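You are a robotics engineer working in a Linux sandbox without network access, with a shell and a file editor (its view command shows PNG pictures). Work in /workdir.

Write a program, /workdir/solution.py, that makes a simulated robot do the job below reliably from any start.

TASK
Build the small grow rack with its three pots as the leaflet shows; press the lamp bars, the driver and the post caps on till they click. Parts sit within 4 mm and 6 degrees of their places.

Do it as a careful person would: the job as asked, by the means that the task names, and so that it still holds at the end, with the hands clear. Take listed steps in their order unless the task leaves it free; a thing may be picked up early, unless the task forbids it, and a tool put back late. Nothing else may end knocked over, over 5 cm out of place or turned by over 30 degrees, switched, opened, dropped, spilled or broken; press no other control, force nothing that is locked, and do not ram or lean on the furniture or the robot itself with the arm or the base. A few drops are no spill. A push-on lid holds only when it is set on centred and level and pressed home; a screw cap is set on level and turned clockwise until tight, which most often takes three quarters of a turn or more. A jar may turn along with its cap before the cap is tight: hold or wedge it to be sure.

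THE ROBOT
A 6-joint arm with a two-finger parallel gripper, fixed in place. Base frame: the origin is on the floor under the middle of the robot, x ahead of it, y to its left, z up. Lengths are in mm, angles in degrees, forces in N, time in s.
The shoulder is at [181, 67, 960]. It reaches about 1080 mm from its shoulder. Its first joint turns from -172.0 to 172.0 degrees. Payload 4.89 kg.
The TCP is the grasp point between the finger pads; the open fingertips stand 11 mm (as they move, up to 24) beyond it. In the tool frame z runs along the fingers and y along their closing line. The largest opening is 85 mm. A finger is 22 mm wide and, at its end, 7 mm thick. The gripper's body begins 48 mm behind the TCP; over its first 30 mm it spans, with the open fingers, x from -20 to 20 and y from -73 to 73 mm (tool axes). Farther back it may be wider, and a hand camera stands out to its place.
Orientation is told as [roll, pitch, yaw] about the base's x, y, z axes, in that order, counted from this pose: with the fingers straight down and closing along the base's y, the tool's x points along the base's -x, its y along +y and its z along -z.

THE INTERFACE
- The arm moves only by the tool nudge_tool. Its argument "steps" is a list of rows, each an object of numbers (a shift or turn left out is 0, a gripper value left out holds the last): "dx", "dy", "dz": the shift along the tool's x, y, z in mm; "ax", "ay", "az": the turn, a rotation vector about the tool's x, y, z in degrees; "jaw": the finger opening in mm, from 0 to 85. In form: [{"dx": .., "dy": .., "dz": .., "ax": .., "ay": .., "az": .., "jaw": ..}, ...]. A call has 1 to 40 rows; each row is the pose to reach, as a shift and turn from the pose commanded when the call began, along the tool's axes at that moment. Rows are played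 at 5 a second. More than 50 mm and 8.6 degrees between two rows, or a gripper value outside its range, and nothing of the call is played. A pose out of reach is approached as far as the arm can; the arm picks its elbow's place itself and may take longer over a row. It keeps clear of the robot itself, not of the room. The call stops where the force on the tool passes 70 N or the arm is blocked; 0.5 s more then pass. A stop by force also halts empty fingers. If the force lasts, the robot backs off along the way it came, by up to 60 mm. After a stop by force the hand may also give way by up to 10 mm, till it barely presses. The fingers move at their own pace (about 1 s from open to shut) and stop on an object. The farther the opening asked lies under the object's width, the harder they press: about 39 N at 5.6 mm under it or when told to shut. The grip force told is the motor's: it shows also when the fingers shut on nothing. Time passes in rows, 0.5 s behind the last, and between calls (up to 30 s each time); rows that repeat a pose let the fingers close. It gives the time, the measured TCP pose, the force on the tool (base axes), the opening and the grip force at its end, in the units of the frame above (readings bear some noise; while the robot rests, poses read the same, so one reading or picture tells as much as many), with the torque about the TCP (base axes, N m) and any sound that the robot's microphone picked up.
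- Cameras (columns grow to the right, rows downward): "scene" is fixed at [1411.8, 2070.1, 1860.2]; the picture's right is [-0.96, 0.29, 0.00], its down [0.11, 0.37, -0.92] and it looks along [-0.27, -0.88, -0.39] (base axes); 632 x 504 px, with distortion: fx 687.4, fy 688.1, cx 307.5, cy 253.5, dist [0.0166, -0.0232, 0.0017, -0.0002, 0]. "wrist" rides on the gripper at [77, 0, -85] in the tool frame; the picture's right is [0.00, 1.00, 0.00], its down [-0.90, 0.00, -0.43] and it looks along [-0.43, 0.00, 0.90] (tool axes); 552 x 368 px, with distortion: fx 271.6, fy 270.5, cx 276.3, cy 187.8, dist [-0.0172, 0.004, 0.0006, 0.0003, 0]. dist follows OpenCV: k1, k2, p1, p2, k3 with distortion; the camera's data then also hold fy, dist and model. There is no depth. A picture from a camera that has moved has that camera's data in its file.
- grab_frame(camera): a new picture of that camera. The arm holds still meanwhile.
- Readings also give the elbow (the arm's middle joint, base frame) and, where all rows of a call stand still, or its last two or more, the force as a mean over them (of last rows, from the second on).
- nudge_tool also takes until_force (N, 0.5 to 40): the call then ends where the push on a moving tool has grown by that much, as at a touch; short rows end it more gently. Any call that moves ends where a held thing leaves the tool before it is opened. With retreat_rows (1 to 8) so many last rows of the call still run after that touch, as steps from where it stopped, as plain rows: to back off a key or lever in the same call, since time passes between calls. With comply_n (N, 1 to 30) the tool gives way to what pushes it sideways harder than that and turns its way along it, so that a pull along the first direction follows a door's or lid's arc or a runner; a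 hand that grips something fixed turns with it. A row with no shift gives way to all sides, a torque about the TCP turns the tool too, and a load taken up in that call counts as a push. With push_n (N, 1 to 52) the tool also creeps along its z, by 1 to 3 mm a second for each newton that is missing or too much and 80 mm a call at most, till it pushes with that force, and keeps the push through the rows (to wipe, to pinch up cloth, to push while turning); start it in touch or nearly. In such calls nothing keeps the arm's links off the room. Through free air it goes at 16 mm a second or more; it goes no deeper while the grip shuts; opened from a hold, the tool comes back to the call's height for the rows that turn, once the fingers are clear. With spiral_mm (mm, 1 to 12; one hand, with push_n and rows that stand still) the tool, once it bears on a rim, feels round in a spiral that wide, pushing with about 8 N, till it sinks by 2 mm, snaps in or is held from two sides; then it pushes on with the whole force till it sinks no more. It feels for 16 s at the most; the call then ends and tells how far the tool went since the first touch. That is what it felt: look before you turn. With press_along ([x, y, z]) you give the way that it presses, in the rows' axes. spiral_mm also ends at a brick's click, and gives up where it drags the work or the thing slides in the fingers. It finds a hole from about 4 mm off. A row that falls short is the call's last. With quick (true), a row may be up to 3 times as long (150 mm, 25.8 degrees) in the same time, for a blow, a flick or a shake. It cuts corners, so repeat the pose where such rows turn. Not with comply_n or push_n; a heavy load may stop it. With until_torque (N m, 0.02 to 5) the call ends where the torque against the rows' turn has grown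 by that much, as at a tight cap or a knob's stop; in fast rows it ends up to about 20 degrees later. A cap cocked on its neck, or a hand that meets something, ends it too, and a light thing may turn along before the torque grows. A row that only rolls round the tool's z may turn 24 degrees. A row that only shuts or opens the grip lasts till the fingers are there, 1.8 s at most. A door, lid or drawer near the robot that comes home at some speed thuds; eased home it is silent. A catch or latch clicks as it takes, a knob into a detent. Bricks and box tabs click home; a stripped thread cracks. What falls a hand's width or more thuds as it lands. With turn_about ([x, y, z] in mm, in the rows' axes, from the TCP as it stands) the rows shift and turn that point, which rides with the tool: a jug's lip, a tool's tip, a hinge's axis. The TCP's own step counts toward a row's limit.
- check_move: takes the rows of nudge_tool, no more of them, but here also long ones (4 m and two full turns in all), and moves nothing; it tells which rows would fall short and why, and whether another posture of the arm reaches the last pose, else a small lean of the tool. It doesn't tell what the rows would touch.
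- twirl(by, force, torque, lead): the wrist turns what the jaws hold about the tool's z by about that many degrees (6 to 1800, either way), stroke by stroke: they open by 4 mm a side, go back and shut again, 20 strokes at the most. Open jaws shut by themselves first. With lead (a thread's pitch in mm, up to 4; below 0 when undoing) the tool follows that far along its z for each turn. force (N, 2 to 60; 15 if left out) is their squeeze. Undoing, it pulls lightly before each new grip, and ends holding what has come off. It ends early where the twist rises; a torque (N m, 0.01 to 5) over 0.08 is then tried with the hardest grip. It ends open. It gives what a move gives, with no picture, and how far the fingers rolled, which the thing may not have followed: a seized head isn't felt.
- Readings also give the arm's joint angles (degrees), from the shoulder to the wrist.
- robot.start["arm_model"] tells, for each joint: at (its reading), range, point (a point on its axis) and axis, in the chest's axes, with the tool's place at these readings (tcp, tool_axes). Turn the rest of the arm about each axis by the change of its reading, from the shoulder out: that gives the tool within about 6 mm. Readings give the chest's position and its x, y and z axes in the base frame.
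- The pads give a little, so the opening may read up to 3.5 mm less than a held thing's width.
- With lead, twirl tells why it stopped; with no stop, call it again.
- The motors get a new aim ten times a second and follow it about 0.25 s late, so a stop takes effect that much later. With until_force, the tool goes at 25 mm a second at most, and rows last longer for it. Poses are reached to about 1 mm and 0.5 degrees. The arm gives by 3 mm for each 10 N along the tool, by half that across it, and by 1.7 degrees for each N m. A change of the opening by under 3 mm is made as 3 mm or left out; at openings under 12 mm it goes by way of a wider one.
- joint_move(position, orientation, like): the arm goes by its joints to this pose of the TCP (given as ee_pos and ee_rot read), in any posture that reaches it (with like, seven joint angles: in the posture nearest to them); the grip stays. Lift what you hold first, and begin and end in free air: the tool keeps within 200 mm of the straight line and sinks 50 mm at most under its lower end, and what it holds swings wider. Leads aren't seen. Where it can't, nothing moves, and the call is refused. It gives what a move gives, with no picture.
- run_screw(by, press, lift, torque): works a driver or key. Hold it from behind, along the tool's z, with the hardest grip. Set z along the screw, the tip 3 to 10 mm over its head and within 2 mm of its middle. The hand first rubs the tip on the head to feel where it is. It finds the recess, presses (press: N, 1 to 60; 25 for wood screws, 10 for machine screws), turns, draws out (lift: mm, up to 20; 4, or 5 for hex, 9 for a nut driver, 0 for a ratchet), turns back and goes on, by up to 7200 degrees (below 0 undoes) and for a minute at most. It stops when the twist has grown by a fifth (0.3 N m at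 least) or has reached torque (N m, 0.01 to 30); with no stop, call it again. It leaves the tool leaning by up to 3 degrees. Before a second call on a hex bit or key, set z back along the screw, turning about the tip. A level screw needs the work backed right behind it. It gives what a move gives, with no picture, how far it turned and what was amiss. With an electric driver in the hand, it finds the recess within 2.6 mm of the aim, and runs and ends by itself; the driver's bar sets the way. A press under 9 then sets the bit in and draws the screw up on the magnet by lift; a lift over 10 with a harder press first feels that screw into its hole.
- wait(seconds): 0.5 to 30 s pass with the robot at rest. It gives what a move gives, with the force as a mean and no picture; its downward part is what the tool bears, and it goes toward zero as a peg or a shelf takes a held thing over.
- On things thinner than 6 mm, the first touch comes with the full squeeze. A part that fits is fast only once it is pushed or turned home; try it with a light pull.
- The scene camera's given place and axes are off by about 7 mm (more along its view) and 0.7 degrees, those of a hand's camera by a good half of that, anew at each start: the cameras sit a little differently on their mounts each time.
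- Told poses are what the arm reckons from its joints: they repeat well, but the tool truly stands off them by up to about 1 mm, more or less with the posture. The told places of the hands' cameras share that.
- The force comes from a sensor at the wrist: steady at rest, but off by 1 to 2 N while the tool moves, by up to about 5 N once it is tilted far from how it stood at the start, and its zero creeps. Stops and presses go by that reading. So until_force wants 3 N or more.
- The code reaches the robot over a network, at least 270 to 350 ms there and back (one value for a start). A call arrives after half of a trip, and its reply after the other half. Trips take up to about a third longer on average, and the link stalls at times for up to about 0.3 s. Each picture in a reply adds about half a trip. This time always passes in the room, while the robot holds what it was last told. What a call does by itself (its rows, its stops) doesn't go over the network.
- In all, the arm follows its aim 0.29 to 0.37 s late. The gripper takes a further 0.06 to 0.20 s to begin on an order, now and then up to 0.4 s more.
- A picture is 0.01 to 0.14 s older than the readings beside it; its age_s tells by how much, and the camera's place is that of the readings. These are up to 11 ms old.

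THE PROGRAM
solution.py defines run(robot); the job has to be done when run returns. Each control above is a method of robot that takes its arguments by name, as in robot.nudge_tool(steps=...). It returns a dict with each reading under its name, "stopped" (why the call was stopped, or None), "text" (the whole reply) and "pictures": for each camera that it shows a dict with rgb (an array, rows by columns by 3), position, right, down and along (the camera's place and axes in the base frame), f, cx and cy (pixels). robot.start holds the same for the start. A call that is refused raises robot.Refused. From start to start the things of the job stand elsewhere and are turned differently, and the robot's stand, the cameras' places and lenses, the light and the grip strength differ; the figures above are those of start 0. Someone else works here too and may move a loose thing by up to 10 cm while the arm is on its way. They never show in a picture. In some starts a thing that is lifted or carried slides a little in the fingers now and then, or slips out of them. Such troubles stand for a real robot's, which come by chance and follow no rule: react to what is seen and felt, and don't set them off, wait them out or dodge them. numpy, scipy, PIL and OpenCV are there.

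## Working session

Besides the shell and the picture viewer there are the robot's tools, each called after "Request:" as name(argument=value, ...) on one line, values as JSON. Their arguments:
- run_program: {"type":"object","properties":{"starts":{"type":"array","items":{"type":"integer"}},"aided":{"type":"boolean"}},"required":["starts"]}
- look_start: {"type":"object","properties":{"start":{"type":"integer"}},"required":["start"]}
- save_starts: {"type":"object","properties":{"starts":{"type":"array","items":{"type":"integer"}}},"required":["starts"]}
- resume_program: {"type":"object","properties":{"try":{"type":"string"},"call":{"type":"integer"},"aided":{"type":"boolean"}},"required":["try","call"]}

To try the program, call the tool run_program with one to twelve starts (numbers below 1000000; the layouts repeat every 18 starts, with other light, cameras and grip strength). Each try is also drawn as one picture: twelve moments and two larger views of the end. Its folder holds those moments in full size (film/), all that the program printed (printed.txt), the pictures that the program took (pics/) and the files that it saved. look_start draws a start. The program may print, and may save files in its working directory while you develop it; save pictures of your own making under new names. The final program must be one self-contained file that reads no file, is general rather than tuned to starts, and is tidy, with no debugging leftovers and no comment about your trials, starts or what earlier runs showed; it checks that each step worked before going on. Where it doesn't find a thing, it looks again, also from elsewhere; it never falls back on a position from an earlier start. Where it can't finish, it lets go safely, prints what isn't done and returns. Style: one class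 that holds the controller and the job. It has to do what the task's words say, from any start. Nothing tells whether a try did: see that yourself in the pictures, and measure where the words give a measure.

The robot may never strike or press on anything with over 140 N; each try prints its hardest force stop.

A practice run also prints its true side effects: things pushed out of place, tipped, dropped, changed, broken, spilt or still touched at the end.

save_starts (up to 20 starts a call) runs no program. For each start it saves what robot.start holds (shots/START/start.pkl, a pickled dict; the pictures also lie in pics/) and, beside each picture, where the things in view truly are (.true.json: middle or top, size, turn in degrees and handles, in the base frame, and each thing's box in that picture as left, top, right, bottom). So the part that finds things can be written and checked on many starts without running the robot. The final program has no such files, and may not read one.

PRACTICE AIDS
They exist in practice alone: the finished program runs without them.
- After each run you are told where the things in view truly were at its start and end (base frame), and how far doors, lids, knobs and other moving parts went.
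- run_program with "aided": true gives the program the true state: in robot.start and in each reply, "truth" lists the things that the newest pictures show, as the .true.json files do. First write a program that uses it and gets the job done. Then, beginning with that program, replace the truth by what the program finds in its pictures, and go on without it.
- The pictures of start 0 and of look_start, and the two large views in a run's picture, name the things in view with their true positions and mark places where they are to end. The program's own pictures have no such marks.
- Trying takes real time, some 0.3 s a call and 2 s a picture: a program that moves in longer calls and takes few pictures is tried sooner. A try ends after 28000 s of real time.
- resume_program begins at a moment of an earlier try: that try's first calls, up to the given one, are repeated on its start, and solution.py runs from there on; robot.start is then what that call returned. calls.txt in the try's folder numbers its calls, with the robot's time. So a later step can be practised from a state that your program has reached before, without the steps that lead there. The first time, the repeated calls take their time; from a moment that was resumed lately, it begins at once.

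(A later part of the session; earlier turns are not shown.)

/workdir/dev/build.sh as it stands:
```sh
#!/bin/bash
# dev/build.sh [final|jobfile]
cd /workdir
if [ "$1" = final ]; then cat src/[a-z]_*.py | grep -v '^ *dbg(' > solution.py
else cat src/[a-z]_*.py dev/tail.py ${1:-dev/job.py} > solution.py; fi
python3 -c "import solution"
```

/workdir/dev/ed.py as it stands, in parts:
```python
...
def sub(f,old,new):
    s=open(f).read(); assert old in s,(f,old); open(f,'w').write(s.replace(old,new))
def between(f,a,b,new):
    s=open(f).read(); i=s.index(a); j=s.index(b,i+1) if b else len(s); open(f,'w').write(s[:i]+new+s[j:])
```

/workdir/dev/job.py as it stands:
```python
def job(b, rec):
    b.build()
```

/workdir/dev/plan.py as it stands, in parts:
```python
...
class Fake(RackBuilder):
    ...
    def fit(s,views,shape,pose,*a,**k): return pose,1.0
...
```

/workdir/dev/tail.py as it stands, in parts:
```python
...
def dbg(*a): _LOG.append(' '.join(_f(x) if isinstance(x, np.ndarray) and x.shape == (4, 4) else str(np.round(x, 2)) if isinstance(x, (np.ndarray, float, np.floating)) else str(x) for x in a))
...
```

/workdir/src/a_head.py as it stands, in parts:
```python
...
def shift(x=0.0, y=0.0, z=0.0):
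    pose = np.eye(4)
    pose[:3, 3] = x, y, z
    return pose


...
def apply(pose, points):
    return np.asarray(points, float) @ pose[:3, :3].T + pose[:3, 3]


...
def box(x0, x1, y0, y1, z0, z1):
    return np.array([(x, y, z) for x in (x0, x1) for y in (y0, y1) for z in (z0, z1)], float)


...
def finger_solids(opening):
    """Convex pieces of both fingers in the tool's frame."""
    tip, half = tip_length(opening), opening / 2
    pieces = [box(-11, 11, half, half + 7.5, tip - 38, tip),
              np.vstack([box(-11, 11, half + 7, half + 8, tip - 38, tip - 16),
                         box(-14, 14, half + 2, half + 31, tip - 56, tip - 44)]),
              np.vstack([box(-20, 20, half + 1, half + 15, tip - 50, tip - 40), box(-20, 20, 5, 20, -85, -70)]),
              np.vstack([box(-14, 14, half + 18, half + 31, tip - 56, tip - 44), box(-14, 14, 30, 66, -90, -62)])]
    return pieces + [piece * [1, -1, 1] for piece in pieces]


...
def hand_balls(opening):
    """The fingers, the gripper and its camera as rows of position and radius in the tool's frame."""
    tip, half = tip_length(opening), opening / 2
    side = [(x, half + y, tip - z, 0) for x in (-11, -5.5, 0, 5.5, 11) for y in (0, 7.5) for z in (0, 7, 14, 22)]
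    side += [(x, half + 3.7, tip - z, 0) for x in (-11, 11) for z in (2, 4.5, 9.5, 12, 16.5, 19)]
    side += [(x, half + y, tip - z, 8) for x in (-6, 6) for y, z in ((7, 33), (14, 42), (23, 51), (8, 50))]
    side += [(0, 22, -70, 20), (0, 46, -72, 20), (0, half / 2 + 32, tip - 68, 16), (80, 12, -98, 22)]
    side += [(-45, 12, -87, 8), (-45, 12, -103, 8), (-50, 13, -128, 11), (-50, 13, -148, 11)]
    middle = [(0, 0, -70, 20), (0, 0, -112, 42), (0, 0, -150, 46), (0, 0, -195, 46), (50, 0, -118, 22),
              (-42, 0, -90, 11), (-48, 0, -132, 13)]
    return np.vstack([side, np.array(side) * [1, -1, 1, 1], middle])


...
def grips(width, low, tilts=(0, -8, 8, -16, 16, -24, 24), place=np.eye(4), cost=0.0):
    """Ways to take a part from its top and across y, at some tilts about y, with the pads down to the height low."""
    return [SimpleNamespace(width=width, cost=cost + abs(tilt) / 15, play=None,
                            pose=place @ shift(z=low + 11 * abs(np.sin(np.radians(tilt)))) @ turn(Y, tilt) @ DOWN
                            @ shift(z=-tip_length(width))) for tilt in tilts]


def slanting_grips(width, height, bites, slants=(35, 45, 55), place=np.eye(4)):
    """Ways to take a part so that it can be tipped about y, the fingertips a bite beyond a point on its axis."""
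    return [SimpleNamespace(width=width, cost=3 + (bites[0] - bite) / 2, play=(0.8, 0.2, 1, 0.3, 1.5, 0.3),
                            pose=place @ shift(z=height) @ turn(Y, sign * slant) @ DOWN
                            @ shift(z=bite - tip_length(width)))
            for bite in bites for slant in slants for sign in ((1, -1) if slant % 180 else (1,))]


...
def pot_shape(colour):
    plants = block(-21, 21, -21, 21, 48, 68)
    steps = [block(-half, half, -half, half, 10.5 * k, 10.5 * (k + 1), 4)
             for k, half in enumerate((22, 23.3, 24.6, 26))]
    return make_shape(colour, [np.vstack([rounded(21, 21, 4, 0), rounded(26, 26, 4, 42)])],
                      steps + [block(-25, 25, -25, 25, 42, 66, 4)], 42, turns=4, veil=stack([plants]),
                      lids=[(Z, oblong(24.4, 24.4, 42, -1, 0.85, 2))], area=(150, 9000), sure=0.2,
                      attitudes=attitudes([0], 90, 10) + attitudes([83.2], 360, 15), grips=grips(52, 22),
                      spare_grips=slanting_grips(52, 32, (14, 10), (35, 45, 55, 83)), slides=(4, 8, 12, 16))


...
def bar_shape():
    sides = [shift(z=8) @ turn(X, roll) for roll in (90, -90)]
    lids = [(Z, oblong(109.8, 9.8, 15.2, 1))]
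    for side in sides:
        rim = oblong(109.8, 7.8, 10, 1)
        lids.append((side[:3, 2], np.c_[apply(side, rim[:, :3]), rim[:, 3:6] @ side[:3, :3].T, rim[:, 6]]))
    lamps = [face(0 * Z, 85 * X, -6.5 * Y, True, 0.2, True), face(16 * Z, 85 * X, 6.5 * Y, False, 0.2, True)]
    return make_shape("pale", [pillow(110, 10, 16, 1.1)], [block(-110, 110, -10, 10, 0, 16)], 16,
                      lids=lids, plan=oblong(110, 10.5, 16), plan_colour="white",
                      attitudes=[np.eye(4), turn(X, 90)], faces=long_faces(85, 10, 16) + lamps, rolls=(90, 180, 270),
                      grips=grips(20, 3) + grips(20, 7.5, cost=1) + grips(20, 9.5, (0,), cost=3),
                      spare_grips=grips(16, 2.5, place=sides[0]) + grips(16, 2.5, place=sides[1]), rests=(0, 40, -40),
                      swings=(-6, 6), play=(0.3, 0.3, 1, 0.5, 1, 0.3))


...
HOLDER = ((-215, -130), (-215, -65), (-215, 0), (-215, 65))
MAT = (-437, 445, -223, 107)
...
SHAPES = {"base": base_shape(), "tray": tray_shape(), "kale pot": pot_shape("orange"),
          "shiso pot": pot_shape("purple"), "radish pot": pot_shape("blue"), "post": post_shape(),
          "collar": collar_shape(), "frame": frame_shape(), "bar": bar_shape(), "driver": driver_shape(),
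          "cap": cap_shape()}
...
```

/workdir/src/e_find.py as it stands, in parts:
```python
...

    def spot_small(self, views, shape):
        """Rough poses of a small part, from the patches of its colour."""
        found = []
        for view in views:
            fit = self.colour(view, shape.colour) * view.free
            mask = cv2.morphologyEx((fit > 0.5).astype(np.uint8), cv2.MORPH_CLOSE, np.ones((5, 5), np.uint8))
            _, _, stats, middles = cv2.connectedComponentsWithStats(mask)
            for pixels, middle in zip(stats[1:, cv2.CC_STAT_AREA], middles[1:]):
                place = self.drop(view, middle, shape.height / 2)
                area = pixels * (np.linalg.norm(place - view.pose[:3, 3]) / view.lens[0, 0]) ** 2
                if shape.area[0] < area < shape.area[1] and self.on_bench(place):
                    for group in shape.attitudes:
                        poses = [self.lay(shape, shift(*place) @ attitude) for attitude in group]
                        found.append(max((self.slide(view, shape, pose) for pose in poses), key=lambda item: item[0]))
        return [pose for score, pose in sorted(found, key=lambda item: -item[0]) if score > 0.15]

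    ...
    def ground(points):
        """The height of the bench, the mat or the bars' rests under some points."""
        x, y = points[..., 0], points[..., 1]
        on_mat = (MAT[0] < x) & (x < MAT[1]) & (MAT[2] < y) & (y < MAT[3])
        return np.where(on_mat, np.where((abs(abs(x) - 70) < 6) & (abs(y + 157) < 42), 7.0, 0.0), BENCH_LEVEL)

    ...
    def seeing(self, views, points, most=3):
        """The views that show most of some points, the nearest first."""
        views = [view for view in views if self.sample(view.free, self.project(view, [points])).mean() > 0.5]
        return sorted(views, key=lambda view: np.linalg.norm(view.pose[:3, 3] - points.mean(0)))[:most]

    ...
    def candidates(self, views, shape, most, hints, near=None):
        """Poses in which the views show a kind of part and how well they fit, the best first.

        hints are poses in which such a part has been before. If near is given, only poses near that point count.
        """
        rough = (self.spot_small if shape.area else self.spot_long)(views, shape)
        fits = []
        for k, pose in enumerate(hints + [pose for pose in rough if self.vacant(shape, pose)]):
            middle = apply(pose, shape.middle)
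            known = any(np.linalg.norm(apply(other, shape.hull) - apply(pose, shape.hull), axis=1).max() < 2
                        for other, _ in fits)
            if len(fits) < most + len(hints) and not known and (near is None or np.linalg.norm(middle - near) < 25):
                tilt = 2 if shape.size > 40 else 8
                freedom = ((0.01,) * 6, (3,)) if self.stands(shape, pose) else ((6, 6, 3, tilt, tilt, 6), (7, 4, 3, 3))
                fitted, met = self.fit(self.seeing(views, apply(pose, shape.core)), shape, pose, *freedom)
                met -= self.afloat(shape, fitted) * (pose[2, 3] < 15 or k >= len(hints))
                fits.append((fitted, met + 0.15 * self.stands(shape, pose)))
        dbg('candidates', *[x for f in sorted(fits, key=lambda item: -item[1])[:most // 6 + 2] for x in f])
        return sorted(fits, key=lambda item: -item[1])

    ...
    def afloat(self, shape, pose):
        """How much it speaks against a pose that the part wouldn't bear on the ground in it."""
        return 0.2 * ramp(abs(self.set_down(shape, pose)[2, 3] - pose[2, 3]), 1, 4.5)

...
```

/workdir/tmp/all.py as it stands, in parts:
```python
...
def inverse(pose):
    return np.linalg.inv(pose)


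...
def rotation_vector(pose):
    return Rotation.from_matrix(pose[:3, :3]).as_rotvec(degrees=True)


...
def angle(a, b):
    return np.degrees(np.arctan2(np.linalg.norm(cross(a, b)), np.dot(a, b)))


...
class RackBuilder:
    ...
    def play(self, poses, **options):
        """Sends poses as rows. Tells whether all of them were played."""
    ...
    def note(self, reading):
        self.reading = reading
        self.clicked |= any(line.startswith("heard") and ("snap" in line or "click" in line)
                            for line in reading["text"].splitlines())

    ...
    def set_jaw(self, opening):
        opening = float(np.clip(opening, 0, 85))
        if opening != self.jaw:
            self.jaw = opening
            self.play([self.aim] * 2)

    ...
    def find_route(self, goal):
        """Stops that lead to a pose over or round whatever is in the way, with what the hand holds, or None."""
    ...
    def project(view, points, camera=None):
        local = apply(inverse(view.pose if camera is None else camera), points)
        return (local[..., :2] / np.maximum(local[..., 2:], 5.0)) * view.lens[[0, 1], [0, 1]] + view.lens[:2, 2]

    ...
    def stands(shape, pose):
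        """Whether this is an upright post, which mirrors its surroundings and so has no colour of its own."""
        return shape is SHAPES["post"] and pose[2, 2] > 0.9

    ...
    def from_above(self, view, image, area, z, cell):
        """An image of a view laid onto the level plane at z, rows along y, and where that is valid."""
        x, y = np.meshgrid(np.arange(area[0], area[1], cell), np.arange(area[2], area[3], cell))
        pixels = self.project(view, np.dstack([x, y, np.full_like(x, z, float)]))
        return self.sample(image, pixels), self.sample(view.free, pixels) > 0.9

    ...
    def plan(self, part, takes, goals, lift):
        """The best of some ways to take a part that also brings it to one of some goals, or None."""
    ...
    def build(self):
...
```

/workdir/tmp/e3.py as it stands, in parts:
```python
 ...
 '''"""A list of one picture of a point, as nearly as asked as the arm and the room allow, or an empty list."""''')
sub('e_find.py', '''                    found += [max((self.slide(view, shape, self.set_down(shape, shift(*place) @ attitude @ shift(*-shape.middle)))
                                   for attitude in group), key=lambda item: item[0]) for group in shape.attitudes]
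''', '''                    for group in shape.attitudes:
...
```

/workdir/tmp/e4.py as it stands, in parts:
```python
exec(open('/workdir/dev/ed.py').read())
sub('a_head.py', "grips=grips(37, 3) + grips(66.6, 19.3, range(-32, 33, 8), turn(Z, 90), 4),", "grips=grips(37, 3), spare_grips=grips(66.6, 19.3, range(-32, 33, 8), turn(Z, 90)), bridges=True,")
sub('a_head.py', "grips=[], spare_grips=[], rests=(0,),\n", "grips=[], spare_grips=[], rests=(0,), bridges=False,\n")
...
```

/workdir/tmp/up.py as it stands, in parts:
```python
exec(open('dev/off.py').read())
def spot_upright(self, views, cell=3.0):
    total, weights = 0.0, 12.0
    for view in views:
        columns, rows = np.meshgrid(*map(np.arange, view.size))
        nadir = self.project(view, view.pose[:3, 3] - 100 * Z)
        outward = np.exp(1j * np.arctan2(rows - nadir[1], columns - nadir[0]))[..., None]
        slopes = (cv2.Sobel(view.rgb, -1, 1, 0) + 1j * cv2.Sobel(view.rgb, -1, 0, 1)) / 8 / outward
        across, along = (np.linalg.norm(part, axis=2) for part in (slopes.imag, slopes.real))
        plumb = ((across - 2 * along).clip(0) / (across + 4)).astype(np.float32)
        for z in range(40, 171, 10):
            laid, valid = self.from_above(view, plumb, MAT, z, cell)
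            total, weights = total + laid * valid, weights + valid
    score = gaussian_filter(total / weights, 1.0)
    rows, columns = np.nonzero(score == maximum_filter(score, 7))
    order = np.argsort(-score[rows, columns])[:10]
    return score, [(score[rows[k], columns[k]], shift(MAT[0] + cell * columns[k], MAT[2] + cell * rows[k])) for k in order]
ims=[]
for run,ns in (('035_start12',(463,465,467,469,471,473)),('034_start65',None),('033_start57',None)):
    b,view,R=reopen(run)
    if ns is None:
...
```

```bash
cd /workdir; cat dev/ed.py; cat dev/plan.py; cat dev/det.py; cp -r src tmp/src_035
```

```text
import os
os.chdir('/workdir/src')
def sub(f,old,new):
    s=open(f).read(); assert old in s,(f,old); open(f,'w').write(s.replace(old,new))
def between(f,a,b,new):
    s=open(f).read(); i=s.index(a); j=s.index(b,i+1) if b else len(s); open(f,'w').write(s[:i]+new+s[j:])
# dev/plan.py "range(18)" [mess seed] [v]: the job with perfect perception and no robot: tests planning only
exec(open('dev/off.py').read())
import os, multiprocessing as mp, traceback
def state(n):
    f=f'/workdir/data/p{n}.pkl'
    if not os.path.exists(f):
        b,vs,tr=load(n); sv=vs[4:9]; bg=b.background=b.map_background(sv)
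        for name in PARTS: b.detect(sv,name,[shift(x,y) for x,y in HOLDER] if name=='post' else [])
        for p in b.loose('bar'): p.pose=b.orient(b.seeing(vs[4:],apply(p.pose,p.shape.core),4),p.shape,p.pose)
        if b.lacking('cap'): b.add_part('cap',shift(-190,90))
        pickle.dump((b.world,b.mount,b.links,bg,[(p.name,p.pose) for p in b.loose()]),open(f,'wb'))
    return pickle.load(open(f,'rb'))
ODD={'post':[91.3],'collar':[101.7,180,0],'cap':[90,180,0],'driver':[90,180,'end',0],'bar':[90,180,0],'frame':[0],'tray':[0],'kale pot':[83.2,0],'shiso pot':[83.2,0],'radish pot':[83.2,0]}
class Fake(RackBuilder):
    def play(s,poses,**o):
        if not o and s.watch:
            ob=s.obstacles()
            for p in poses[::2]:
                if s.posture(p,0) is None: s.notes.append('UNREACHABLE')
        s.commanded=inverse(s.world)@poses[-1]; s.rows+=len(poses)
        w=max(s.jaw,s.grab if s.jaw==0 else 0); s.reading=dict(width=w,stopped=None); return True
    tool=property(lambda s:s.world@s.commanded if hasattr(s,'commanded') else np.eye(4))
    def snap(s): return None
    def calibrate(s): pass
    def survey(s):
        if not s.uncharted: return
        n=len(s.look(((x,-90,0),360,90,18) for x in (420,210,0,-210,-420))+s.look_at(*HOLDER_LOOK))
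        if n<6: s.notes.append(f'survey{n}')
        s.uncharted=[]
    def fit(s,views,shape,pose,*a,**k): return pose,1.0
    def inspect(s,part):
        n=len(s.look_round(part.shape,part.pose)+s.look_at(apply(part.pose,part.shape.middle),160,110,0))
        if n<3: s.notes.append(f'{part.name} views{n}')
    def review_grip(s,bumped=False): pass
    def feel(s,way,limit,step=2):
        if s.held is None: s.commanded=inverse(s.world)@shift(*way)@s.aim; return False
        s.commanded=inverse(s.world)@s.goal@inverse(s.held.grip); s.clicked=True; return True
    def pick(s,part,plan):
        s.grab=plan.grip.width; t=angle((plan.start@plan.grip.pose)[:3,2],-Z); e=angle((plan.end@plan.grip.pose)[:3,2],-Z)
        if plan.total>6: s.notes.append(f'{part.name}:c{plan.total:.0f}/{t:.0f}/{e:.0f}')
        RackBuilder.pick(s,part,plan)
    def insert(s,goal,*a): s.goal=goal; RackBuilder.insert(s,goal,*a)
    def put_down(s,goal):
        s.goal=goal; s.notes.append(f'relay {s.held.name} {s.held.pose[:2,3].round()}->{goal[:2,3].round()} t{angle(goal[:3,2],Z):.0f}'); RackBuilder.put_down(s,goal)
    def let_go(s,o):
        p=s.held; RackBuilder.let_go(s,o)
        if 20<angle(p.pose[:3,2],Z)<60: p.pose=s.set_down(p.shape,shift(*p.pose[:3,3])@turn(Z,heading(p.pose[:3,0])))
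    def persist(s,f,*a):
        try: return f(*a)
        except s.Failed as t: raise RuntimeError(str(t)) from t
    def build_in(s,step):
        if s.rng is not None and s.rng.random()<0.35 and s.loose(step.name):
            carrier=s.done[step.carrier].pose@step.place
            p=min(s.loose(step.name),key=lambda part: np.linalg.norm(part.pose[:2,3]-carrier[:2,3])); odd=ODD[p.name][s.rng.integers(len(ODD[p.name]))]
            for _ in range(50):
                big=p.name in('frame','tray','bar'); yaw=heading(p.pose[:3,0])+s.rng.normal()*20 if big else s.rng.uniform(0,360)
                q=s.set_down(p.shape,shift(*(p.pose[:3,3]+s.rng.uniform(-70,70,3)))@turn(Z,yaw)@(turn(Y,90) if odd=='end' else turn(X,odd))@shift(*-p.shape.middle))
                pts=apply(q,p.shape.hull)
                if s.clearance(np.pad(pts[pts[:,2]>1],((0,0),(0,1))),s.obstacles([p]))>0 and apply(q,p.shape.middle)[1]>-250 and abs(s.aim[:3,3]-q[:3,3]).max()>90:
                    p.pose=q; s.notes.append(f'<{p.name} {odd} {apply(q,p.shape.middle)[:2].round()}>'); break
        return RackBuilder.build_in(s,step)
def one(n):
    W,mount,links,bg,parts=state(n%18); st=pickle.load(open(f'/workdir/shots/{n%18}/start.pkl','rb'))
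    b=Fake(SimpleNamespace(start=st,Refused=KeyError)); b.world,b.mount,b.links,b.background=W,mount,links,bg
    b.commanded=inverse(W)@shift(0,-100,280)@turn(Z,90)@DOWN; b.notes=[]; b.rows=0; b.grab=0; b.watch=True
    b.rng=np.random.default_rng(n) if n>=18 else None
    for a,p in parts: b.add_part(a,p)
    t=time.process_time(); out='ok'
    import io,contextlib
    try:
        with contextlib.redirect_stdout(io.StringIO()) as o: b.build()
        if len(b.done)<=len(LEAFLET): out='FAIL '+o.getvalue()[:80]
    except RuntimeError as e: out=f'FAIL {e}'
    except Exception: out='CRASH '+traceback.format_exc()[-200:]
    notes=b.notes if len(sys.argv)>2 or n<18 else b.notes[-3:] if out!='ok' else []
    return f'{n}: {out} cpu{time.process_time()-t:.0f} '+'; '.join(notes).replace('. ',' ').replace('.]',']').replace('  ',' ')
if __name__=='__main__':
    with mp.Pool() as P:
        r=P.map(one,eval(sys.argv[1]),1)
    quiet=[x for x in r if x.split()[1]=='ok' and len(x.split())==3]
    print('\n'.join(x for x in r if x not in quiet)); print(len(quiet),'plain ok')
exec(open('dev/off.py').read())
VERB[0]=len(sys.argv)>3
names=sys.argv[2].split(',') if len(sys.argv)>2 else list(PARTS)
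for n in eval(sys.argv[1]):
    b,vs,tr=load(n); sv=vs[4:9]; t0=time.time()
    b.background=b.map_background(sv)
    o=f'{n}:'
    for name in names:
        b.detect(sv,name,[shift(x,y) for x,y in HOLDER] if name=='post' else []); ps=b.loose(name)
        if b.lacking(name): o+=f' {name} MISSING{b.lacking(name)}'
        for p in ps:
            ts=[t for t in tr if t.name==name]
            m=apply(p.pose,p.shape.middle)
            if name=='cap':
                if p.pose[2,2]<.8: o+=f' cap({m[0]:.0f},{m[1]:.0f},lying)'
                continue
            t=min(ts,key=lambda t:np.linalg.norm(t.c-m)); e=np.linalg.norm((t.c-m)[:2])
            per=360/len(p.shape.turns)
            ey=(heading(p.pose[:3,0])-t.yaw+per/2)%per-per/2 if per>20 else 0
            if e>4 or abs(ey)>3: o+=f' {name} ERR {e:.1f} {ey:.0f}'
            if name=='bar':
                P=b.orient(b.seeing(vs[4:],m[None],4),p.shape,p.pose); o+=f' bar tilt {angle(P[:3,2],Z):.0f}/{t.tilt} {np.round(apply(P,p.shape.middle)-t.c)} up_y {P[1,2]:.1f}'
    print(o,f'{time.time()-t0:.1f}s')
```

```bash
cd /workdir; python3 - <<'EOF'
exec(open('dev/ed.py').read())
sub('a_head.py','''              np.vstack([box(-11, 11, half + 7, half + 8, tip - 38, tip - 16),
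                         box(-14, 14, half + 2, half + 31, tip - 56, tip - 44)]),
''','''              box(-7, 7, half + 7, half + 13.5, tip - 38, tip - 6),
              np.vstack([box(-11, 11, half + 7, half + 8, tip - 38, tip - 16),
                         box(-14, 14, half + 2, half + 31, tip - 56, tip - 44)]),
''')
sub('a_head.py','''    side += [(x, half + y, tip - z, 8) for''','''    side += [(x, half + 13.8, tip - z, 0) for x in (-7, 0, 7) for z in (5.5, 12, 19, 26)]
    side += [(x, half + y, tip - z, 8) for''')
sub('a_head.py','grips(20, 9.5, (0,), cost=3)','grips(20, 11.3, (0,), cost=4)')
sub('a_head.py','slanting_grips(52, 32, (14, 10), (35, 45, 55, 83))','slanting_grips(52, 32, (14, 10), (35, 45, 55, 83, 110))')
sub('e_find.py','''    def spot_small(self''','''    def spot_upright(self, views, cell=3.0):
        """Rough poses of posts that stand free on the mat, from the edges that run plumb in the views."""
        total, weights = 0.0, 12.0
        for view in views:
            columns, rows = np.meshgrid(*map(np.arange, view.size))
            nadir = self.project(view, view.pose[:3, 3] - 100 * Z)
            outward = np.exp(1j * np.arctan2(rows - nadir[1], columns - nadir[0]))[..., None]
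            slopes = (cv2.Sobel(view.rgb, -1, 1, 0) + 1j * cv2.Sobel(view.rgb, -1, 0, 1)) / 8 / outward
            across, along = np.linalg.norm(slopes.imag, axis=2), np.linalg.norm(slopes.real, axis=2)
            plumb = ((across - 2 * along).clip(0) / (across + 4)).astype(np.float32)
            for z in range(40, 171, 10):
                laid, valid = self.from_above(view, plumb, MAT, z, cell)
                total, weights = total + laid * valid, weights + valid
        score = gaussian_filter(total / weights, 1.0)
        rows, columns = np.nonzero((score == maximum_filter(score, 7)) & (score > 0.2))
        places = (np.c_[columns, rows] * cell + MAT[::2])[np.argsort(-score[rows, columns])]
        return [shift(*place) for place in places if np.linalg.norm(HOLDER - place, axis=1).min() > 20][:6]

    def spot_small(self''')
sub('e_find.py','''        fits = []
        for k, pose in enumerate(hints''','''        if shape is SHAPES["post"]:
            rough = self.spot_upright(views) + rough
        fits = []
        for k, pose in enumerate(hints''')
between('e_find.py','''                tilt = 2 if shape.size''','''        dbg('candidates\'''','''                fits.append(self.weigh(self.seeing(views, apply(pose, shape.core)), shape, pose, k < len(hints)))
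''')
sub('e_find.py','''    @staticmethod
    def rolled(''','''    def weigh(self, views, shape, pose, known):
        """A rough pose fitted to some views, and how well it fits. Only a known part may be off the ground."""
        if not self.stands(shape, pose):
            tilt = 2 if shape.size > 40 else 8
            fitted, met = self.fit(views, shape, pose, (6, 6, 3, tilt, tilt, 6), (7, 4, 3, 3))
            return fitted, met - self.afloat(shape, fitted) * (pose[2, 3] < 15 or not known)
        if np.linalg.norm(HOLDER - pose[:2, 3], axis=1).min() < 1:
            return pose, self.fit(views, shape, pose, (0.01,) * 6, (3,))[1] + 0.15
        fitted, met = self.fit(views, shape, pose, (3, 3, 0.01, 0.01, 0.01, 0.01), (5, 4, 3))
        return fitted, met - 0.08

    @staticmethod
    def rolled(''')
EOF
sed -n '/def candidates/,/def rolled/p' src/e_find.py
export OMP_NUM_THREADS=1 OPENBLAS_NUM_THREADS=1; python3 dev/det.py "range(18)" post | tr '\n' ' '; time python3 dev/plan.py "range(18)" | cut -c1-200
```

```text
    def candidates(self, views, shape, most, hints, near=None):
        """Poses in which the views show a kind of part and how well they fit, the best first.

        hints are poses in which such a part has been before. If near is given, only poses near that point count.
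        """
        rough = (self.spot_small if shape.area else self.spot_long)(views, shape)
        if shape is SHAPES["post"]:
            rough = self.spot_upright(views) + rough
        fits = []
        for k, pose in enumerate(hints + [pose for pose in rough if self.vacant(shape, pose)]):
            middle = apply(pose, shape.middle)
            known = any(np.linalg.norm(apply(other, shape.hull) - apply(pose, shape.hull), axis=1).max() < 2
                        for other, _ in fits)
            if len(fits) < most + len(hints) and not known and (near is None or np.linalg.norm(middle - near) < 25):
                fits.append(self.weigh(self.seeing(views, apply(pose, shape.core)), shape, pose, k < len(hints)))
        dbg('candidates', *[x for f in sorted(fits, key=lambda item: -item[1])[:most // 6 + 2] for x in f])
        return sorted(fits, key=lambda item: -item[1])

    def weigh(self, views, shape, pose, known):
        """A rough pose fitted to some views, and how well it fits. Only a known part may be off the ground."""
        if not self.stands(shape, pose):
            tilt = 2 if shape.size > 40 else 8
            fitted, met = self.fit(views, shape, pose, (6, 6, 3, tilt, tilt, 6), (7, 4, 3, 3))
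            return fitted, met - self.afloat(shape, fitted) * (pose[2, 3] < 15 or not known)
        if np.linalg.norm(HOLDER - pose[:2, 3], axis=1).min() < 1:
            return pose, self.fit(views, shape, pose, (0.01,) * 6, (3,))[1] + 0.15
        fitted, met = self.fit(views, shape, pose, (3, 3, 0.01, 0.01, 0.01, 0.01), (5, 4, 3))
        return fitted, met - 0.08

    @staticmethod
    def rolled(shape, pose, degrees):
0: 1.4s 1: 1.3s 2: 1.2s 3: 1.2s 4: 1.1s 5: 1.2s 6: 1.4s 7: 1.4s 8: 1.4s 9: 1.3s 10: 1.2s 11: 1.2s 12: 1.3s 13: 1.3s 14: 1.5s 15: 1.4s 16: 1.2s 17: 1.2s 0: ok cpu49 relay cap [-134 127]->[-168 -161] t90; relay frame [-407 -30]->[-370 -40] t0; cap:c10/35/55; relay cap [-168 -161]->[-160 -160] t0
1: ok cpu20 survey5
2: ok cpu26 bar:c7/0/50; relay bar [ -34 -249]->[-250 -195] t40
5: ok cpu30 bar:c7/1/50; relay bar [ 86 -248]->[ 256 -103] t40
6: ok cpu28 bar:c6/0/50; relay bar [ -69 -239]->[-285 -100] t40
7: ok cpu26 cap:c10/34/55; relay cap [ 23 -231]->[ 20 -190] t0
8: ok cpu27 relay cap [157 109]->[260 -10] t0
9: ok cpu21 frame:c7/24/24
10: ok cpu24 cap:c10/36/55; relay cap [-135 -225]->[-100 -190] t0
11: ok cpu26 relay cap [-179  1]->[-160 -160] t0; relay frame [-426 -49]->[-400 -130] t0
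14: ok cpu88 cap:c12/35/55; relay cap [-50 145]->[-183 -186] t90; bar:c7/0/0; relay cap [ 223 -225]->[ 230 -182] t89; cap:c16/37/55; relay cap [ 230 -182]->[ 230 -190] t0; cap:c10/45/45; relay cap [-1
15: ok cpu28 cap:c9/44/45; relay cap [-124 -235]->[-160 -190] t0
6 plain ok
real	4m37.992s
user	8m25.065s
sys	0m3.314s
```

```bash
cd /workdir; cat > dev/job_drop.py <<'EOF'

DROP = {'post': 0.45, 'collar': 0.2, 'cap': 0.2, 'bar': 0.5, 'driver': 0.5, 'frame': 0.5, 'tray': 0.0, 'kale pot': 0.0, 'shiso pot': 0.0, 'radish pot': 0.0}
def job(b, rec):
    rng = np.random.default_rng(int(rec.start['pictures']['wrist']['rgb'].sum()) + SALT)
    travel, pick, state = b.travel, b.pick, dict(armed=False, step=None)
    def pick2(part, plan):
        pick(part, plan)
        state['armed'] = state['step'] != len(b.done) and plan.end[2, 3] > 4 and angle(plan.end[:3, 2], Z) < 5 and rng.random() < DROP[part.name]
        if plan.end[2, 3] > 4 and angle(plan.end[:3, 2], Z) < 5: state['step'] = len(b.done)
    def travel2(goal):
        if not (b.held and state['armed']): return travel(goal)
        state['armed'] = False
        route = b.find_route(goal)
        if route is None: return travel(goal)
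        poses, start = [], b.aim
        for stop in route:
            poses += b.between(start, stop, 30) + [stop]; start = stop
        k = min(int(rng.integers(1, 7)), len(poses) - 3)
        poses = poses[:k + 3]
        steps = [inverse(b.aim) @ pose for pose in poses]
        rows = [dict(zip(("dx", "dy", "dz", "ax", "ay", "az", "jaw"), map(float, (*s[:3, 3], *rotation_vector(s), 0 if i < k else b.held.width + 10)))) for i, s in enumerate(steps)]
        b.note(b.robot.nudge_tool(steps=rows)); b.commanded = inverse(b.world) @ b.tool; b.jaw = 50
        dbg('DROPPED', b.held.name, poses[k] @ b.held.grip)
        b.play([b.aim]); b.set_jaw(0)
        raise b.Failed(f'drop {b.held.name}')
    b.pick, b.travel = pick2, travel2
    b.build()
SALT = 1
EOF
sed -i 's/b.jaw = 50$/b.jaw = b.held.width + 10/' dev/job_drop.py; dev/build.sh dev/job_drop.py
```

```text
(no output)
```

Request:
run_program(starts=[12,13,14,2,5,7,9,16])

```text
start 12: the program ran to its end; ended at 1113 s after 461 calls; force stops 0; side effects: none; picture: runs/037_start12/film.png
truly, at the start (base frame, mm): drip tray middle [382.0, -403.0, 758.0], turned -45.0 degrees; kale pot middle [535.0, -421.0, 780.0], turned 88.0 degrees; shiso pot middle [358.0, -222.0, 780.0], turned -46.0 degrees; radish pot middle [453.0, -332.0, 780.0], turned -132.0 degrees; chrome post middle [746.0, 81.0, 835.0], turned -135.0 degrees; tapered collar middle [390.0, -168.0, 758.0], turned 124.0 degrees; chrome post middle [792.0, 35.0, 835.0], turned -135.0 degrees; tapered collar middle [454.0, -225.0, 758.0], turned -135.0 degrees; chrome post middle [838.0, -11.0, 835.0], turned -135.0 degrees; tapered collar middle [496.0, -267.0, 758.0], turned -135.0 degrees; chrome post middle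 [884.0, -57.0, 835.0], turned -135.0 degrees; tapered collar middle [539.0, -322.0, 758.0], turned -64.0 degrees; lamp frame middle [906.0, 187.0, 760.0], turned 157.0 degrees; lamp bar middle [594.0, -71.0, 763.0], turned -135.0 degrees; lamp bar middle [555.0, -32.0, 763.0], turned -135.0 degrees; clip-on driver middle [587.0, -361.0, 762.0], turned -45.0 degrees
truly, at the end (base frame, mm): drip tray middle [685.0, -163.0, 782.0], turned 45.0 degrees; kale pot middle [736.0, -112.0, 808.0], turned 45.0 degrees; shiso pot middle [686.0, -165.0, 808.0], turned 45.0 degrees; radish pot middle [632.0, -214.0, 808.0], turned -45.0 degrees; chrome post middle [546.0, -214.0, 841.0], turned -135.0 degrees; tapered collar middle [390.0, -168.0, 758.0], turned 124.0 degrees; chrome post middle [656.0, -73.0, 769.0], turned 107.0 degrees; tapered collar middle [454.0, -225.0, 758.0], turned -135.0 degrees; chrome post middle [634.0, -302.0, 841.0], turned -135.0 degrees; tapered collar middle [496.0, -267.0, 758.0], turned -135.0 degrees; chrome post middle [870.0, -198.0, 748.0], turned -40.0 degrees; tapered collar middle [539.0, -322.0, 758.0], turned -64.0 degrees; lamp frame middle [906.0, 187.0, 760.0], turned 157.0 degrees; lamp bar middle [591.0, -67.0, 763.0], turned -138.0 degrees; lamp bar middle [555.0, -32.0, 763.0], turned -135.0 degrees; clip-on driver middle [587.0, -361.0, 762.0], turned -45.0 degrees
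Trying again: drop post.
Trying again: drop post.
Trying again: no post is to be seen.
Trying again: no post is to be seen.
Trying again: the post isn't where it was seen.
Trying again: the fingers missed the post.
Trying again: the fingers missed the post.
Trying again: the fingers missed the post.
Stopped: the fingers missed the post. Not done: post 3, post 4, collar 1, collar 2, collar 3, collar 4, frame, bar 1, bar 2, driver, cap 1, cap 2, cap 3, cap 4.

start 13: the program ran to its end; ended at 1467 s after 610 calls; force stops 0; side effects: none; picture: runs/037_start13/film.png
truly, at the start (base frame, mm): drip tray middle [346.0, -580.0, 758.0], turned -45.0 degrees; kale pot middle [481.0, -573.0, 780.0], turned -138.0 degrees; shiso pot middle [354.0, -445.0, 780.0], turned -135.0 degrees; radish pot middle [417.0, -509.0, 780.0], turned -132.0 degrees; chrome post middle [711.0, -95.0, 835.0], turned -135.0 degrees; tapered collar middle [365.0, -342.0, 758.0], turned -124.0 degrees; chrome post middle [757.0, -141.0, 835.0], turned -135.0 degrees; tapered collar middle [465.0, -370.0, 758.0], turned -34.0 degrees; chrome post middle [803.0, -187.0, 835.0], turned -135.0 degrees; tapered collar middle [461.0, -444.0, 758.0], turned -135.0 degrees; chrome post middle [849.0, -233.0, 835.0], turned -135.0 degrees; tapered collar middle [503.0, -486.0, 758.0], turned -135.0 degrees; lamp frame middle [909.0, -52.0, 760.0], turned 148.0 degrees; lamp bar middle [559.0, -247.0, 763.0], turned -135.0 degrees; lamp bar middle [520.0, -209.0, 763.0], turned -135.0 degrees; clip-on driver middle [552.0, -537.0, 762.0], turned -45.0 degrees
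truly, at the end (base frame, mm): drip tray middle [651.0, -338.0, 782.0], turned 45.0 degrees; kale pot middle [703.0, -286.0, 808.0], turned -135.0 degrees; shiso pot middle [652.0, -338.0, 808.0], turned 135.0 degrees; radish pot middle [599.0, -390.0, 808.0], turned 135.0 degrees; chrome post middle [702.0, -200.0, 841.0], turned -135.0 degrees; tapered collar middle [702.0, -200.0, 901.0], turned -125.0 degrees; chrome post middle [511.0, -391.0, 841.0], turned -142.0 degrees; tapered collar middle [511.0, -391.0, 901.0], turned -52.0 degrees; chrome post middle [790.0, -288.0, 841.0], turned -136.0 degrees; chrome post middle [599.0, -479.0, 841.0], turned -135.0 degrees; lamp frame middle [650.0, -339.0, 906.0], turned 45.0 degrees; lamp bar middle [676.0, -365.0, 920.0], turned -135.0 degrees; lamp bar middle [625.0, -314.0, 920.0], turned -135.0 degrees; clip-on driver middle [650.0, -339.0, 926.0], turned -135.0 degrees; post cap middle [790.0, -288.0, 926.0], turned 38.0 degrees; post cap middle [511.0, -391.0, 926.0], turned -166.0 degrees
Trying again: drop bar.
Trying again: the bar can't be taken.
Trying again: drop bar.
Trying again: drop cap.
The rack is built.

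start 14: the program ran to its end; ended at 1205 s after 490 calls; force stops 0; side effects: none; picture: runs/037_start14/film.png
truly, at the start (base frame, mm): drip tray middle [372.0, -638.0, 757.0], turned -114.0 degrees; kale pot middle [516.0, -537.0, 780.0], turned -138.0 degrees; shiso pot middle [378.0, -436.0, 780.0], turned 112.0 degrees; radish pot middle [472.0, -474.0, 780.0], turned -26.0 degrees; chrome post middle [746.0, -60.0, 835.0], turned -135.0 degrees; tapered collar middle [299.0, -384.0, 758.0], turned -15.0 degrees; chrome post middle [792.0, -106.0, 835.0], turned -135.0 degrees; tapered collar middle [454.0, -366.0, 758.0], turned -135.0 degrees; chrome post middle [838.0, -152.0, 835.0], turned -135.0 degrees; tapered collar middle [495.0, -396.0, 758.0], turned 58.0 degrees; chrome post middle [884.0, -198.0, 835.0], turned -135.0 degrees; tapered collar middle [539.0, -451.0, 758.0], turned -135.0 degrees; lamp frame middle [928.0, 62.0, 760.0], turned 51.0 degrees; lamp bar middle [594.0, -212.0, 763.0], turned -135.0 degrees; lamp bar middle [572.0, -182.0, 763.0], turned -135.0 degrees; clip-on driver middle [587.0, -502.0, 762.0], turned -45.0 degrees
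truly, at the end (base frame, mm): drip tray middle [687.0, -303.0, 782.0], turned 45.0 degrees; kale pot middle [738.0, -251.0, 808.0], turned -135.0 degrees; shiso pot middle [687.0, -303.0, 808.0], turned 45.0 degrees; radish pot middle [634.0, -354.0, 808.0], turned -135.0 degrees; chrome post middle [794.0, -226.0, 784.0], turned -13.0 degrees; tapered collar middle [299.0, -384.0, 758.0], turned -15.0 degrees; chrome post middle [546.0, -356.0, 841.0], turned -135.0 degrees; tapered collar middle [454.0, -366.0, 758.0], turned -135.0 degrees; chrome post middle [803.0, -281.0, 778.0], turned 107.0 degrees; tapered collar middle [495.0, -396.0, 758.0], turned 58.0 degrees; chrome post middle [634.0, -443.0, 841.0], turned -135.0 degrees; tapered collar middle [539.0, -451.0, 758.0], turned -135.0 degrees; lamp frame middle [928.0, 62.0, 760.0], turned 51.0 degrees; lamp bar middle [594.0, -212.0, 763.0], turned -135.0 degrees; lamp bar middle [572.0, -182.0, 763.0], turned -135.0 degrees; clip-on driver middle [587.0, -502.0, 762.0], turned -45.0 degrees
Trying again: drop post.
Trying again: the fingers missed the post.
Trying again: the post isn't where it was seen.
Trying again: the post isn't where it was seen.
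Trying again: the fingers missed the post.
Trying again: the fingers missed the post.
Trying again: the fingers missed the post.
Trying again: the post isn't where it was seen.
Stopped: the post won't go into its place. Not done: post 4, collar 1, collar 2, collar 3, collar 4, frame, bar 1, bar 2, driver, cap 1, cap 2, cap 3, cap 4.

start 2: the program ran to its end; ended at 1199 s after 493 calls; force stops 0; side effects: none; picture: runs/037_start2/film.png
truly, at the start (base frame, mm): drip tray middle [276.0, -690.0, 756.0], turned -31.0 degrees; kale pot middle [443.0, -634.0, 780.0], turned 136.0 degrees; shiso pot middle [327.0, -499.0, 780.0], turned 55.0 degrees; radish pot middle [382.0, -544.0, 780.0], turned -132.0 degrees; chrome post middle [675.0, -131.0, 835.0], turned -135.0 degrees; tapered collar middle [274.0, -543.0, 758.0], turned 137.0 degrees; chrome post middle [721.0, -177.0, 835.0], turned -135.0 degrees; tapered collar middle [396.0, -380.0, 758.0], turned 136.0 degrees; chrome post middle [767.0, -223.0, 835.0], turned -135.0 degrees; tapered collar middle [219.0, -499.0, 758.0], turned -63.0 degrees; chrome post middle [813.0, -269.0, 835.0], turned -135.0 degrees; tapered collar middle [468.0, -522.0, 758.0], turned -135.0 degrees; lamp frame middle [890.0, -44.0, 760.0], turned 172.0 degrees; lamp bar middle [523.0, -283.0, 763.0], turned -135.0 degrees; lamp bar middle [458.0, -170.0, 750.0], turned 50.0 degrees; clip-on driver middle [516.0, -573.0, 762.0], turned -45.0 degrees
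truly, at the end (base frame, mm): drip tray middle [617.0, -374.0, 782.0], turned 45.0 degrees; kale pot middle [668.0, -321.0, 808.0], turned 135.0 degrees; shiso pot middle [616.0, -374.0, 808.0], turned -45.0 degrees; radish pot middle [564.0, -426.0, 808.0], turned 135.0 degrees; chrome post middle [755.0, -323.0, 841.0], turned -135.0 degrees; tapered collar middle [274.0, -543.0, 758.0], turned 137.0 degrees; chrome post middle [476.0, -426.0, 841.0], turned -135.0 degrees; tapered collar middle [396.0, -380.0, 758.0], turned 136.0 degrees; chrome post middle [794.0, -358.0, 754.0], turned -3.0 degrees; tapered collar middle [219.0, -499.0, 758.0], turned -63.0 degrees; chrome post middle [564.0, -514.0, 841.0], turned -149.0 degrees; tapered collar middle [468.0, -522.0, 758.0], turned -135.0 degrees; lamp frame middle [890.0, -44.0, 760.0], turned 172.0 degrees; lamp bar middle [523.0, -283.0, 763.0], turned -135.0 degrees; lamp bar middle [458.0, -170.0, 750.0], turned 50.0 degrees; clip-on driver middle [516.0, -573.0, 762.0], turned -45.0 degrees
Trying again: drop post.
Trying again: drop post.
Trying again: the post isn't where it was seen.
Trying again: no post is to be seen.
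Trying again: no post is to be seen.
Trying again: the post isn't where it was seen.
Trying again: the post isn't where it was seen.
Trying again: the post isn't where it was seen.
Trying again: the post isn't where it was seen.
Stopped: the fingers missed the post. Not done: post 4, collar 1, collar 2, collar 3, collar 4, frame, bar 1, bar 2, driver, cap 1, cap 2, cap 3, cap 4.

start 5: the program ran to its end; ended at 2024 s after 832 calls; force stops 0; side effects: none; picture: runs/037_start5/film.png
truly, at the start (base frame, mm): drip tray middle [340.0, -549.0, 756.0], turned -21.0 degrees; kale pot middle [532.0, -487.0, 780.0], turned 178.0 degrees; shiso pot middle [389.0, -339.0, 780.0], turned -135.0 degrees; radish pot middle [453.0, -403.0, 780.0], turned -132.0 degrees; chrome post middle [746.0, 11.0, 835.0], turned -135.0 degrees; tapered collar middle [412.0, -253.0, 758.0], turned -135.0 degrees; chrome post middle [792.0, -35.0, 835.0], turned -135.0 degrees; tapered collar middle [454.0, -296.0, 758.0], turned -135.0 degrees; chrome post middle [838.0, -81.0, 835.0], turned -135.0 degrees; tapered collar middle [496.0, -338.0, 758.0], turned -135.0 degrees; chrome post middle [884.0, -127.0, 835.0], turned -135.0 degrees; tapered collar middle [524.0, -375.0, 758.0], turned -70.0 degrees; lamp frame middle [908.0, 98.0, 760.0], turned 47.0 degrees; lamp bar middle [594.0, -141.0, 763.0], turned -135.0 degrees; lamp bar middle [444.0, -114.0, 750.0], turned 46.0 degrees; clip-on driver middle [587.0, -431.0, 762.0], turned -45.0 degrees
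truly, at the end (base frame, mm): drip tray middle [685.0, -233.0, 782.0], turned 45.0 degrees; kale pot middle [735.0, -180.0, 808.0], turned 135.0 degrees; shiso pot middle [684.0, -233.0, 808.0], turned -45.0 degrees; radish pot middle [633.0, -284.0, 808.0], turned -45.0 degrees; chrome post middle [737.0, -94.0, 841.0], turned 146.0 degrees; tapered collar middle [826.0, -181.0, 790.0], turned -158.0 degrees; chrome post middle [669.0, -99.0, 756.0], turned -36.0 degrees; tapered collar middle [546.0, -286.0, 901.0], turned -143.0 degrees; chrome post middle [546.0, -285.0, 841.0], turned -135.0 degrees; tapered collar middle [837.0, -152.0, 760.0], turned 37.0 degrees; chrome post middle [634.0, -373.0, 841.0], turned -135.0 degrees; tapered collar middle [634.0, -373.0, 901.0], turned -72.0 degrees; lamp frame middle [908.0, 98.0, 760.0], turned 47.0 degrees; lamp bar middle [594.0, -141.0, 763.0], turned -135.0 degrees; lamp bar middle [444.0, -114.0, 750.0], turned 46.0 degrees; clip-on driver middle [587.0, -431.0, 762.0], turned -45.0 degrees
Trying again: drop post.
Trying again: no post is to be seen.
Trying again: the post isn't where it was seen.
Trying again: the post isn't where it was seen.
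Trying again: the fingers missed the post.
Trying again: the fingers missed the post.
Trying again: the post won't go into its place.
Trying again: the collar isn't where it was seen.
Trying again: drop collar.
Trying again: drop collar.
Trying again: the collar doesn't sit in its place.
Trying again: the collar isn't where it was seen.
Trying again: the collar isn't where it was seen.
Trying again: the collar doesn't sit in its place.
Trying again: the collar has been moved.
Stopped: the collar isn't where it was seen. Not done: collar 3, collar 4, frame, bar 1, bar 2, driver, cap 1, cap 2, cap 3, cap 4.

start 7: the program ran to its end; ended at 1150 s after 479 calls; force stops 0; side effects: none; picture: runs/037_start7/film.png
truly, at the start (base frame, mm): drip tray middle [373.0, -700.0, 757.0], turned 52.0 degrees; kale pot middle [544.0, -610.0, 780.0], turned -129.0 degrees; shiso pot middle [389.0, -481.0, 780.0], turned -135.0 degrees; radish pot middle [453.0, -544.0, 780.0], turned -132.0 degrees; chrome post middle [746.0, -131.0, 835.0], turned -135.0 degrees; tapered collar middle [286.0, -559.0, 758.0], turned 37.0 degrees; chrome post middle [792.0, -177.0, 835.0], turned -135.0 degrees; tapered collar middle [348.0, -574.0, 758.0], turned -171.0 degrees; chrome post middle [838.0, -223.0, 835.0], turned -135.0 degrees; tapered collar middle [496.0, -479.0, 758.0], turned -135.0 degrees; chrome post middle [884.0, -269.0, 835.0], turned -135.0 degrees; tapered collar middle [524.0, -518.0, 758.0], turned 81.0 degrees; lamp frame middle [929.0, -30.0, 760.0], turned 151.0 degrees; lamp bar middle [594.0, -283.0, 763.0], turned -135.0 degrees; lamp bar middle [555.0, -244.0, 763.0], turned -135.0 degrees; clip-on driver middle [587.0, -573.0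, 762.0], turned -45.0 degrees
truly, at the end (base frame, mm): drip tray middle [685.0, -375.0, 782.0], turned -135.0 degrees; kale pot middle [737.0, -323.0, 808.0], turned -135.0 degrees; shiso pot middle [685.0, -374.0, 808.0], turned 136.0 degrees; radish pot middle [633.0, -427.0, 808.0], turned 135.0 degrees; chrome post middle [677.0, -134.0, 756.0], turned 54.0 degrees; tapered collar middle [286.0, -559.0, 758.0], turned 37.0 degrees; chrome post middle [546.0, -426.0, 841.0], turned -135.0 degrees; tapered collar middle [348.0, -574.0, 758.0], turned -172.0 degrees; chrome post middle [817.0, -360.0, 772.0], turned 157.0 degrees; tapered collar middle [496.0, -479.0, 758.0], turned -135.0 degrees; chrome post middle [634.0, -514.0, 841.0], turned -135.0 degrees; tapered collar middle [524.0, -518.0, 758.0], turned 81.0 degrees; lamp frame middle [929.0, -30.0, 760.0], turned 151.0 degrees; lamp bar middle [593.0, -284.0, 763.0], turned -135.0 degrees; lamp bar middle [570.0, -249.0, 763.0], turned -126.0 degrees; clip-on driver middle [587.0, -573.0, 762.0], turned -45.0 degrees
Trying again: the kale pot isn't where it was seen.
Trying again: drop post.
Trying again: drop post.
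Trying again: no post is to be seen.
Trying again: the post isn't where it was seen.
Trying again: the post isn't where it was seen.
Trying again: the fingers missed the post.
Trying again: the fingers missed the post.
Trying again: the post won't go into its place.
Stopped: the fingers missed the post. Not done: post 4, collar 1, collar 2, collar 3, collar 4, frame, bar 1, bar 2, driver, cap 1, cap 2, cap 3, cap 4.

start 9: the program ran to its end; ended at 1897 s after 801 calls; force stops 0; side effects: none; picture: runs/037_start9/film.png
truly, at the start (base frame, mm): drip tray middle [477.0, -610.0, 758.0], turned -21.0 degrees; kale pot middle [638.0, -581.0, 780.0], turned -63.0 degrees; shiso pot middle [461.0, -397.0, 780.0], turned 23.0 degrees; radish pot middle [557.0, -491.0, 780.0], turned -112.0 degrees; chrome post middle [852.0, -95.0, 835.0], turned -135.0 degrees; tapered collar middle [494.0, -322.0, 758.0], turned -120.0 degrees; chrome post middle [898.0, -141.0, 835.0], turned -135.0 degrees; tapered collar middle [525.0, -366.0, 758.0], turned 92.0 degrees; chrome post middle [944.0, -187.0, 835.0], turned -135.0 degrees; tapered collar middle [602.0, -444.0, 758.0], turned -135.0 degrees; chrome post middle [990.0, -233.0, 835.0], turned -135.0 degrees; tapered collar middle [645.0, -486.0, 758.0], turned -135.0 degrees; lamp frame middle [1010.0, 3.0, 760.0], turned 114.0 degrees; lamp bar middle [700.0, -247.0, 763.0], turned -135.0 degrees; lamp bar middle [630.0, -231.0, 763.0], turned 35.0 degrees; clip-on driver middle [693.0, -537.0, 762.0], turned -45.0 degrees
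truly, at the end (base frame, mm): drip tray middle [792.0, -340.0, 782.0], turned 45.0 degrees; kale pot middle [845.0, -289.0, 808.0], turned -45.0 degrees; shiso pot middle [792.0, -341.0, 808.0], turned -45.0 degrees; radish pot middle [741.0, -392.0, 808.0], turned 135.0 degrees; chrome post middle [844.0, -200.0, 841.0], turned -135.0 degrees; tapered collar middle [844.0, -200.0, 901.0], turned -114.0 degrees; chrome post middle [653.0, -391.0, 841.0], turned -135.0 degrees; chrome post middle [931.0, -288.0, 841.0], turned -135.0 degrees; tapered collar middle [653.0, -391.0, 901.0], turned -119.0 degrees; chrome post middle [740.0, -479.0, 841.0], turned -165.0 degrees; lamp frame middle [792.0, -339.0, 906.0], turned 45.0 degrees; lamp bar middle [818.0, -365.0, 920.0], turned 45.0 degrees; lamp bar middle [767.0, -314.0, 920.0], turned -135.0 degrees; clip-on driver middle [792.0, -339.0, 926.0], turned -135.0 degrees; post cap middle [740.0, -479.0, 926.0], turned -123.0 degrees; post cap middle [931.0, -287.0, 926.0], turned 164.0 degrees
Trying again: the kale pot has been moved.
Trying again: drop collar.
Trying again: drop collar.
Trying again: the fingers missed the collar.
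Trying again: the arm fell short of a pose.
Trying again: drop frame.
Trying again: drop bar.
Trying again: drop driver.
Trying again: drop cap.
The rack is built.

start 16: the program ran to its end; ended at 828 s after 347 calls; force stops 0; side effects: none; picture: runs/037_start16/film.png
truly, at the start (base frame, mm): drip tray middle [307.0, -642.0, 757.0], turned -162.0 degrees; kale pot middle [480.0, -542.0, 780.0], turned -136.0 degrees; shiso pot middle [318.0, -410.0, 780.0], turned -135.0 degrees; radish pot middle [382.0, -474.0, 780.0], turned -132.0 degrees; chrome post middle [675.0, -60.0, 835.0], turned -135.0 degrees; tapered collar middle [222.0, -402.0, 758.0], turned -111.0 degrees; chrome post middle [721.0, -106.0, 835.0], turned -135.0 degrees; tapered collar middle [364.0, -330.0, 758.0], turned -3.0 degrees; chrome post middle [767.0, -152.0, 835.0], turned -135.0 degrees; tapered collar middle [426.0, -409.0, 758.0], turned -135.0 degrees; chrome post middle [813.0, -198.0, 835.0], turned -135.0 degrees; tapered collar middle [468.0, -451.0, 758.0], turned -135.0 degrees; lamp frame middle [916.0, -37.0, 760.0], turned -42.0 degrees; lamp bar middle [523.0, -212.0, 763.0], turned -135.0 degrees; lamp bar middle [484.0, -173.0, 763.0], turned -135.0 degrees; clip-on driver middle [537.0, -499.0, 762.0], turned 132.0 degrees
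truly, at the end (base frame, mm): drip tray middle [614.0, -304.0, 782.0], turned -135.0 degrees; kale pot middle [666.0, -252.0, 808.0], turned -135.0 degrees; shiso pot middle [615.0, -305.0, 808.0], turned 135.0 degrees; radish pot middle [562.0, -355.0, 808.0], turned 135.0 degrees; chrome post middle [675.0, -60.0, 835.0], turned -135.0 degrees; tapered collar middle [222.0, -402.0, 758.0], turned -111.0 degrees; chrome post middle [578.0, -190.0, 756.0], turned -47.0 degrees; tapered collar middle [364.0, -330.0, 758.0], turned -3.0 degrees; chrome post middle [767.0, -152.0, 835.0], turned -135.0 degrees; tapered collar middle [426.0, -409.0, 758.0], turned -135.0 degrees; chrome post middle [563.0, -443.0, 841.0], turned -135.0 degrees; tapered collar middle [468.0, -451.0, 758.0], turned -135.0 degrees; lamp frame middle [916.0, -37.0, 760.0], turned -42.0 degrees; lamp bar middle [522.0, -211.0, 763.0], turned -135.0 degrees; lamp bar middle [484.0, -173.0, 763.0], turned -135.0 degrees; clip-on driver middle [537.0, -499.0, 762.0], turned 132.0 degrees
Trying again: drop post.
Trying again: the post isn't where it was seen.
Trying again: the post isn't where it was seen.
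Trying again: the post isn't where it was seen.
Trying again: the post can't be taken.
Trying again: the post isn't where it was seen.
Stopped: the fingers missed the post. Not done: post 2, post 3, post 4, collar 1, collar 2, collar 3, collar 4, frame, bar 1, bar 2, driver, cap 1, cap 2, cap 3, cap 4.
```

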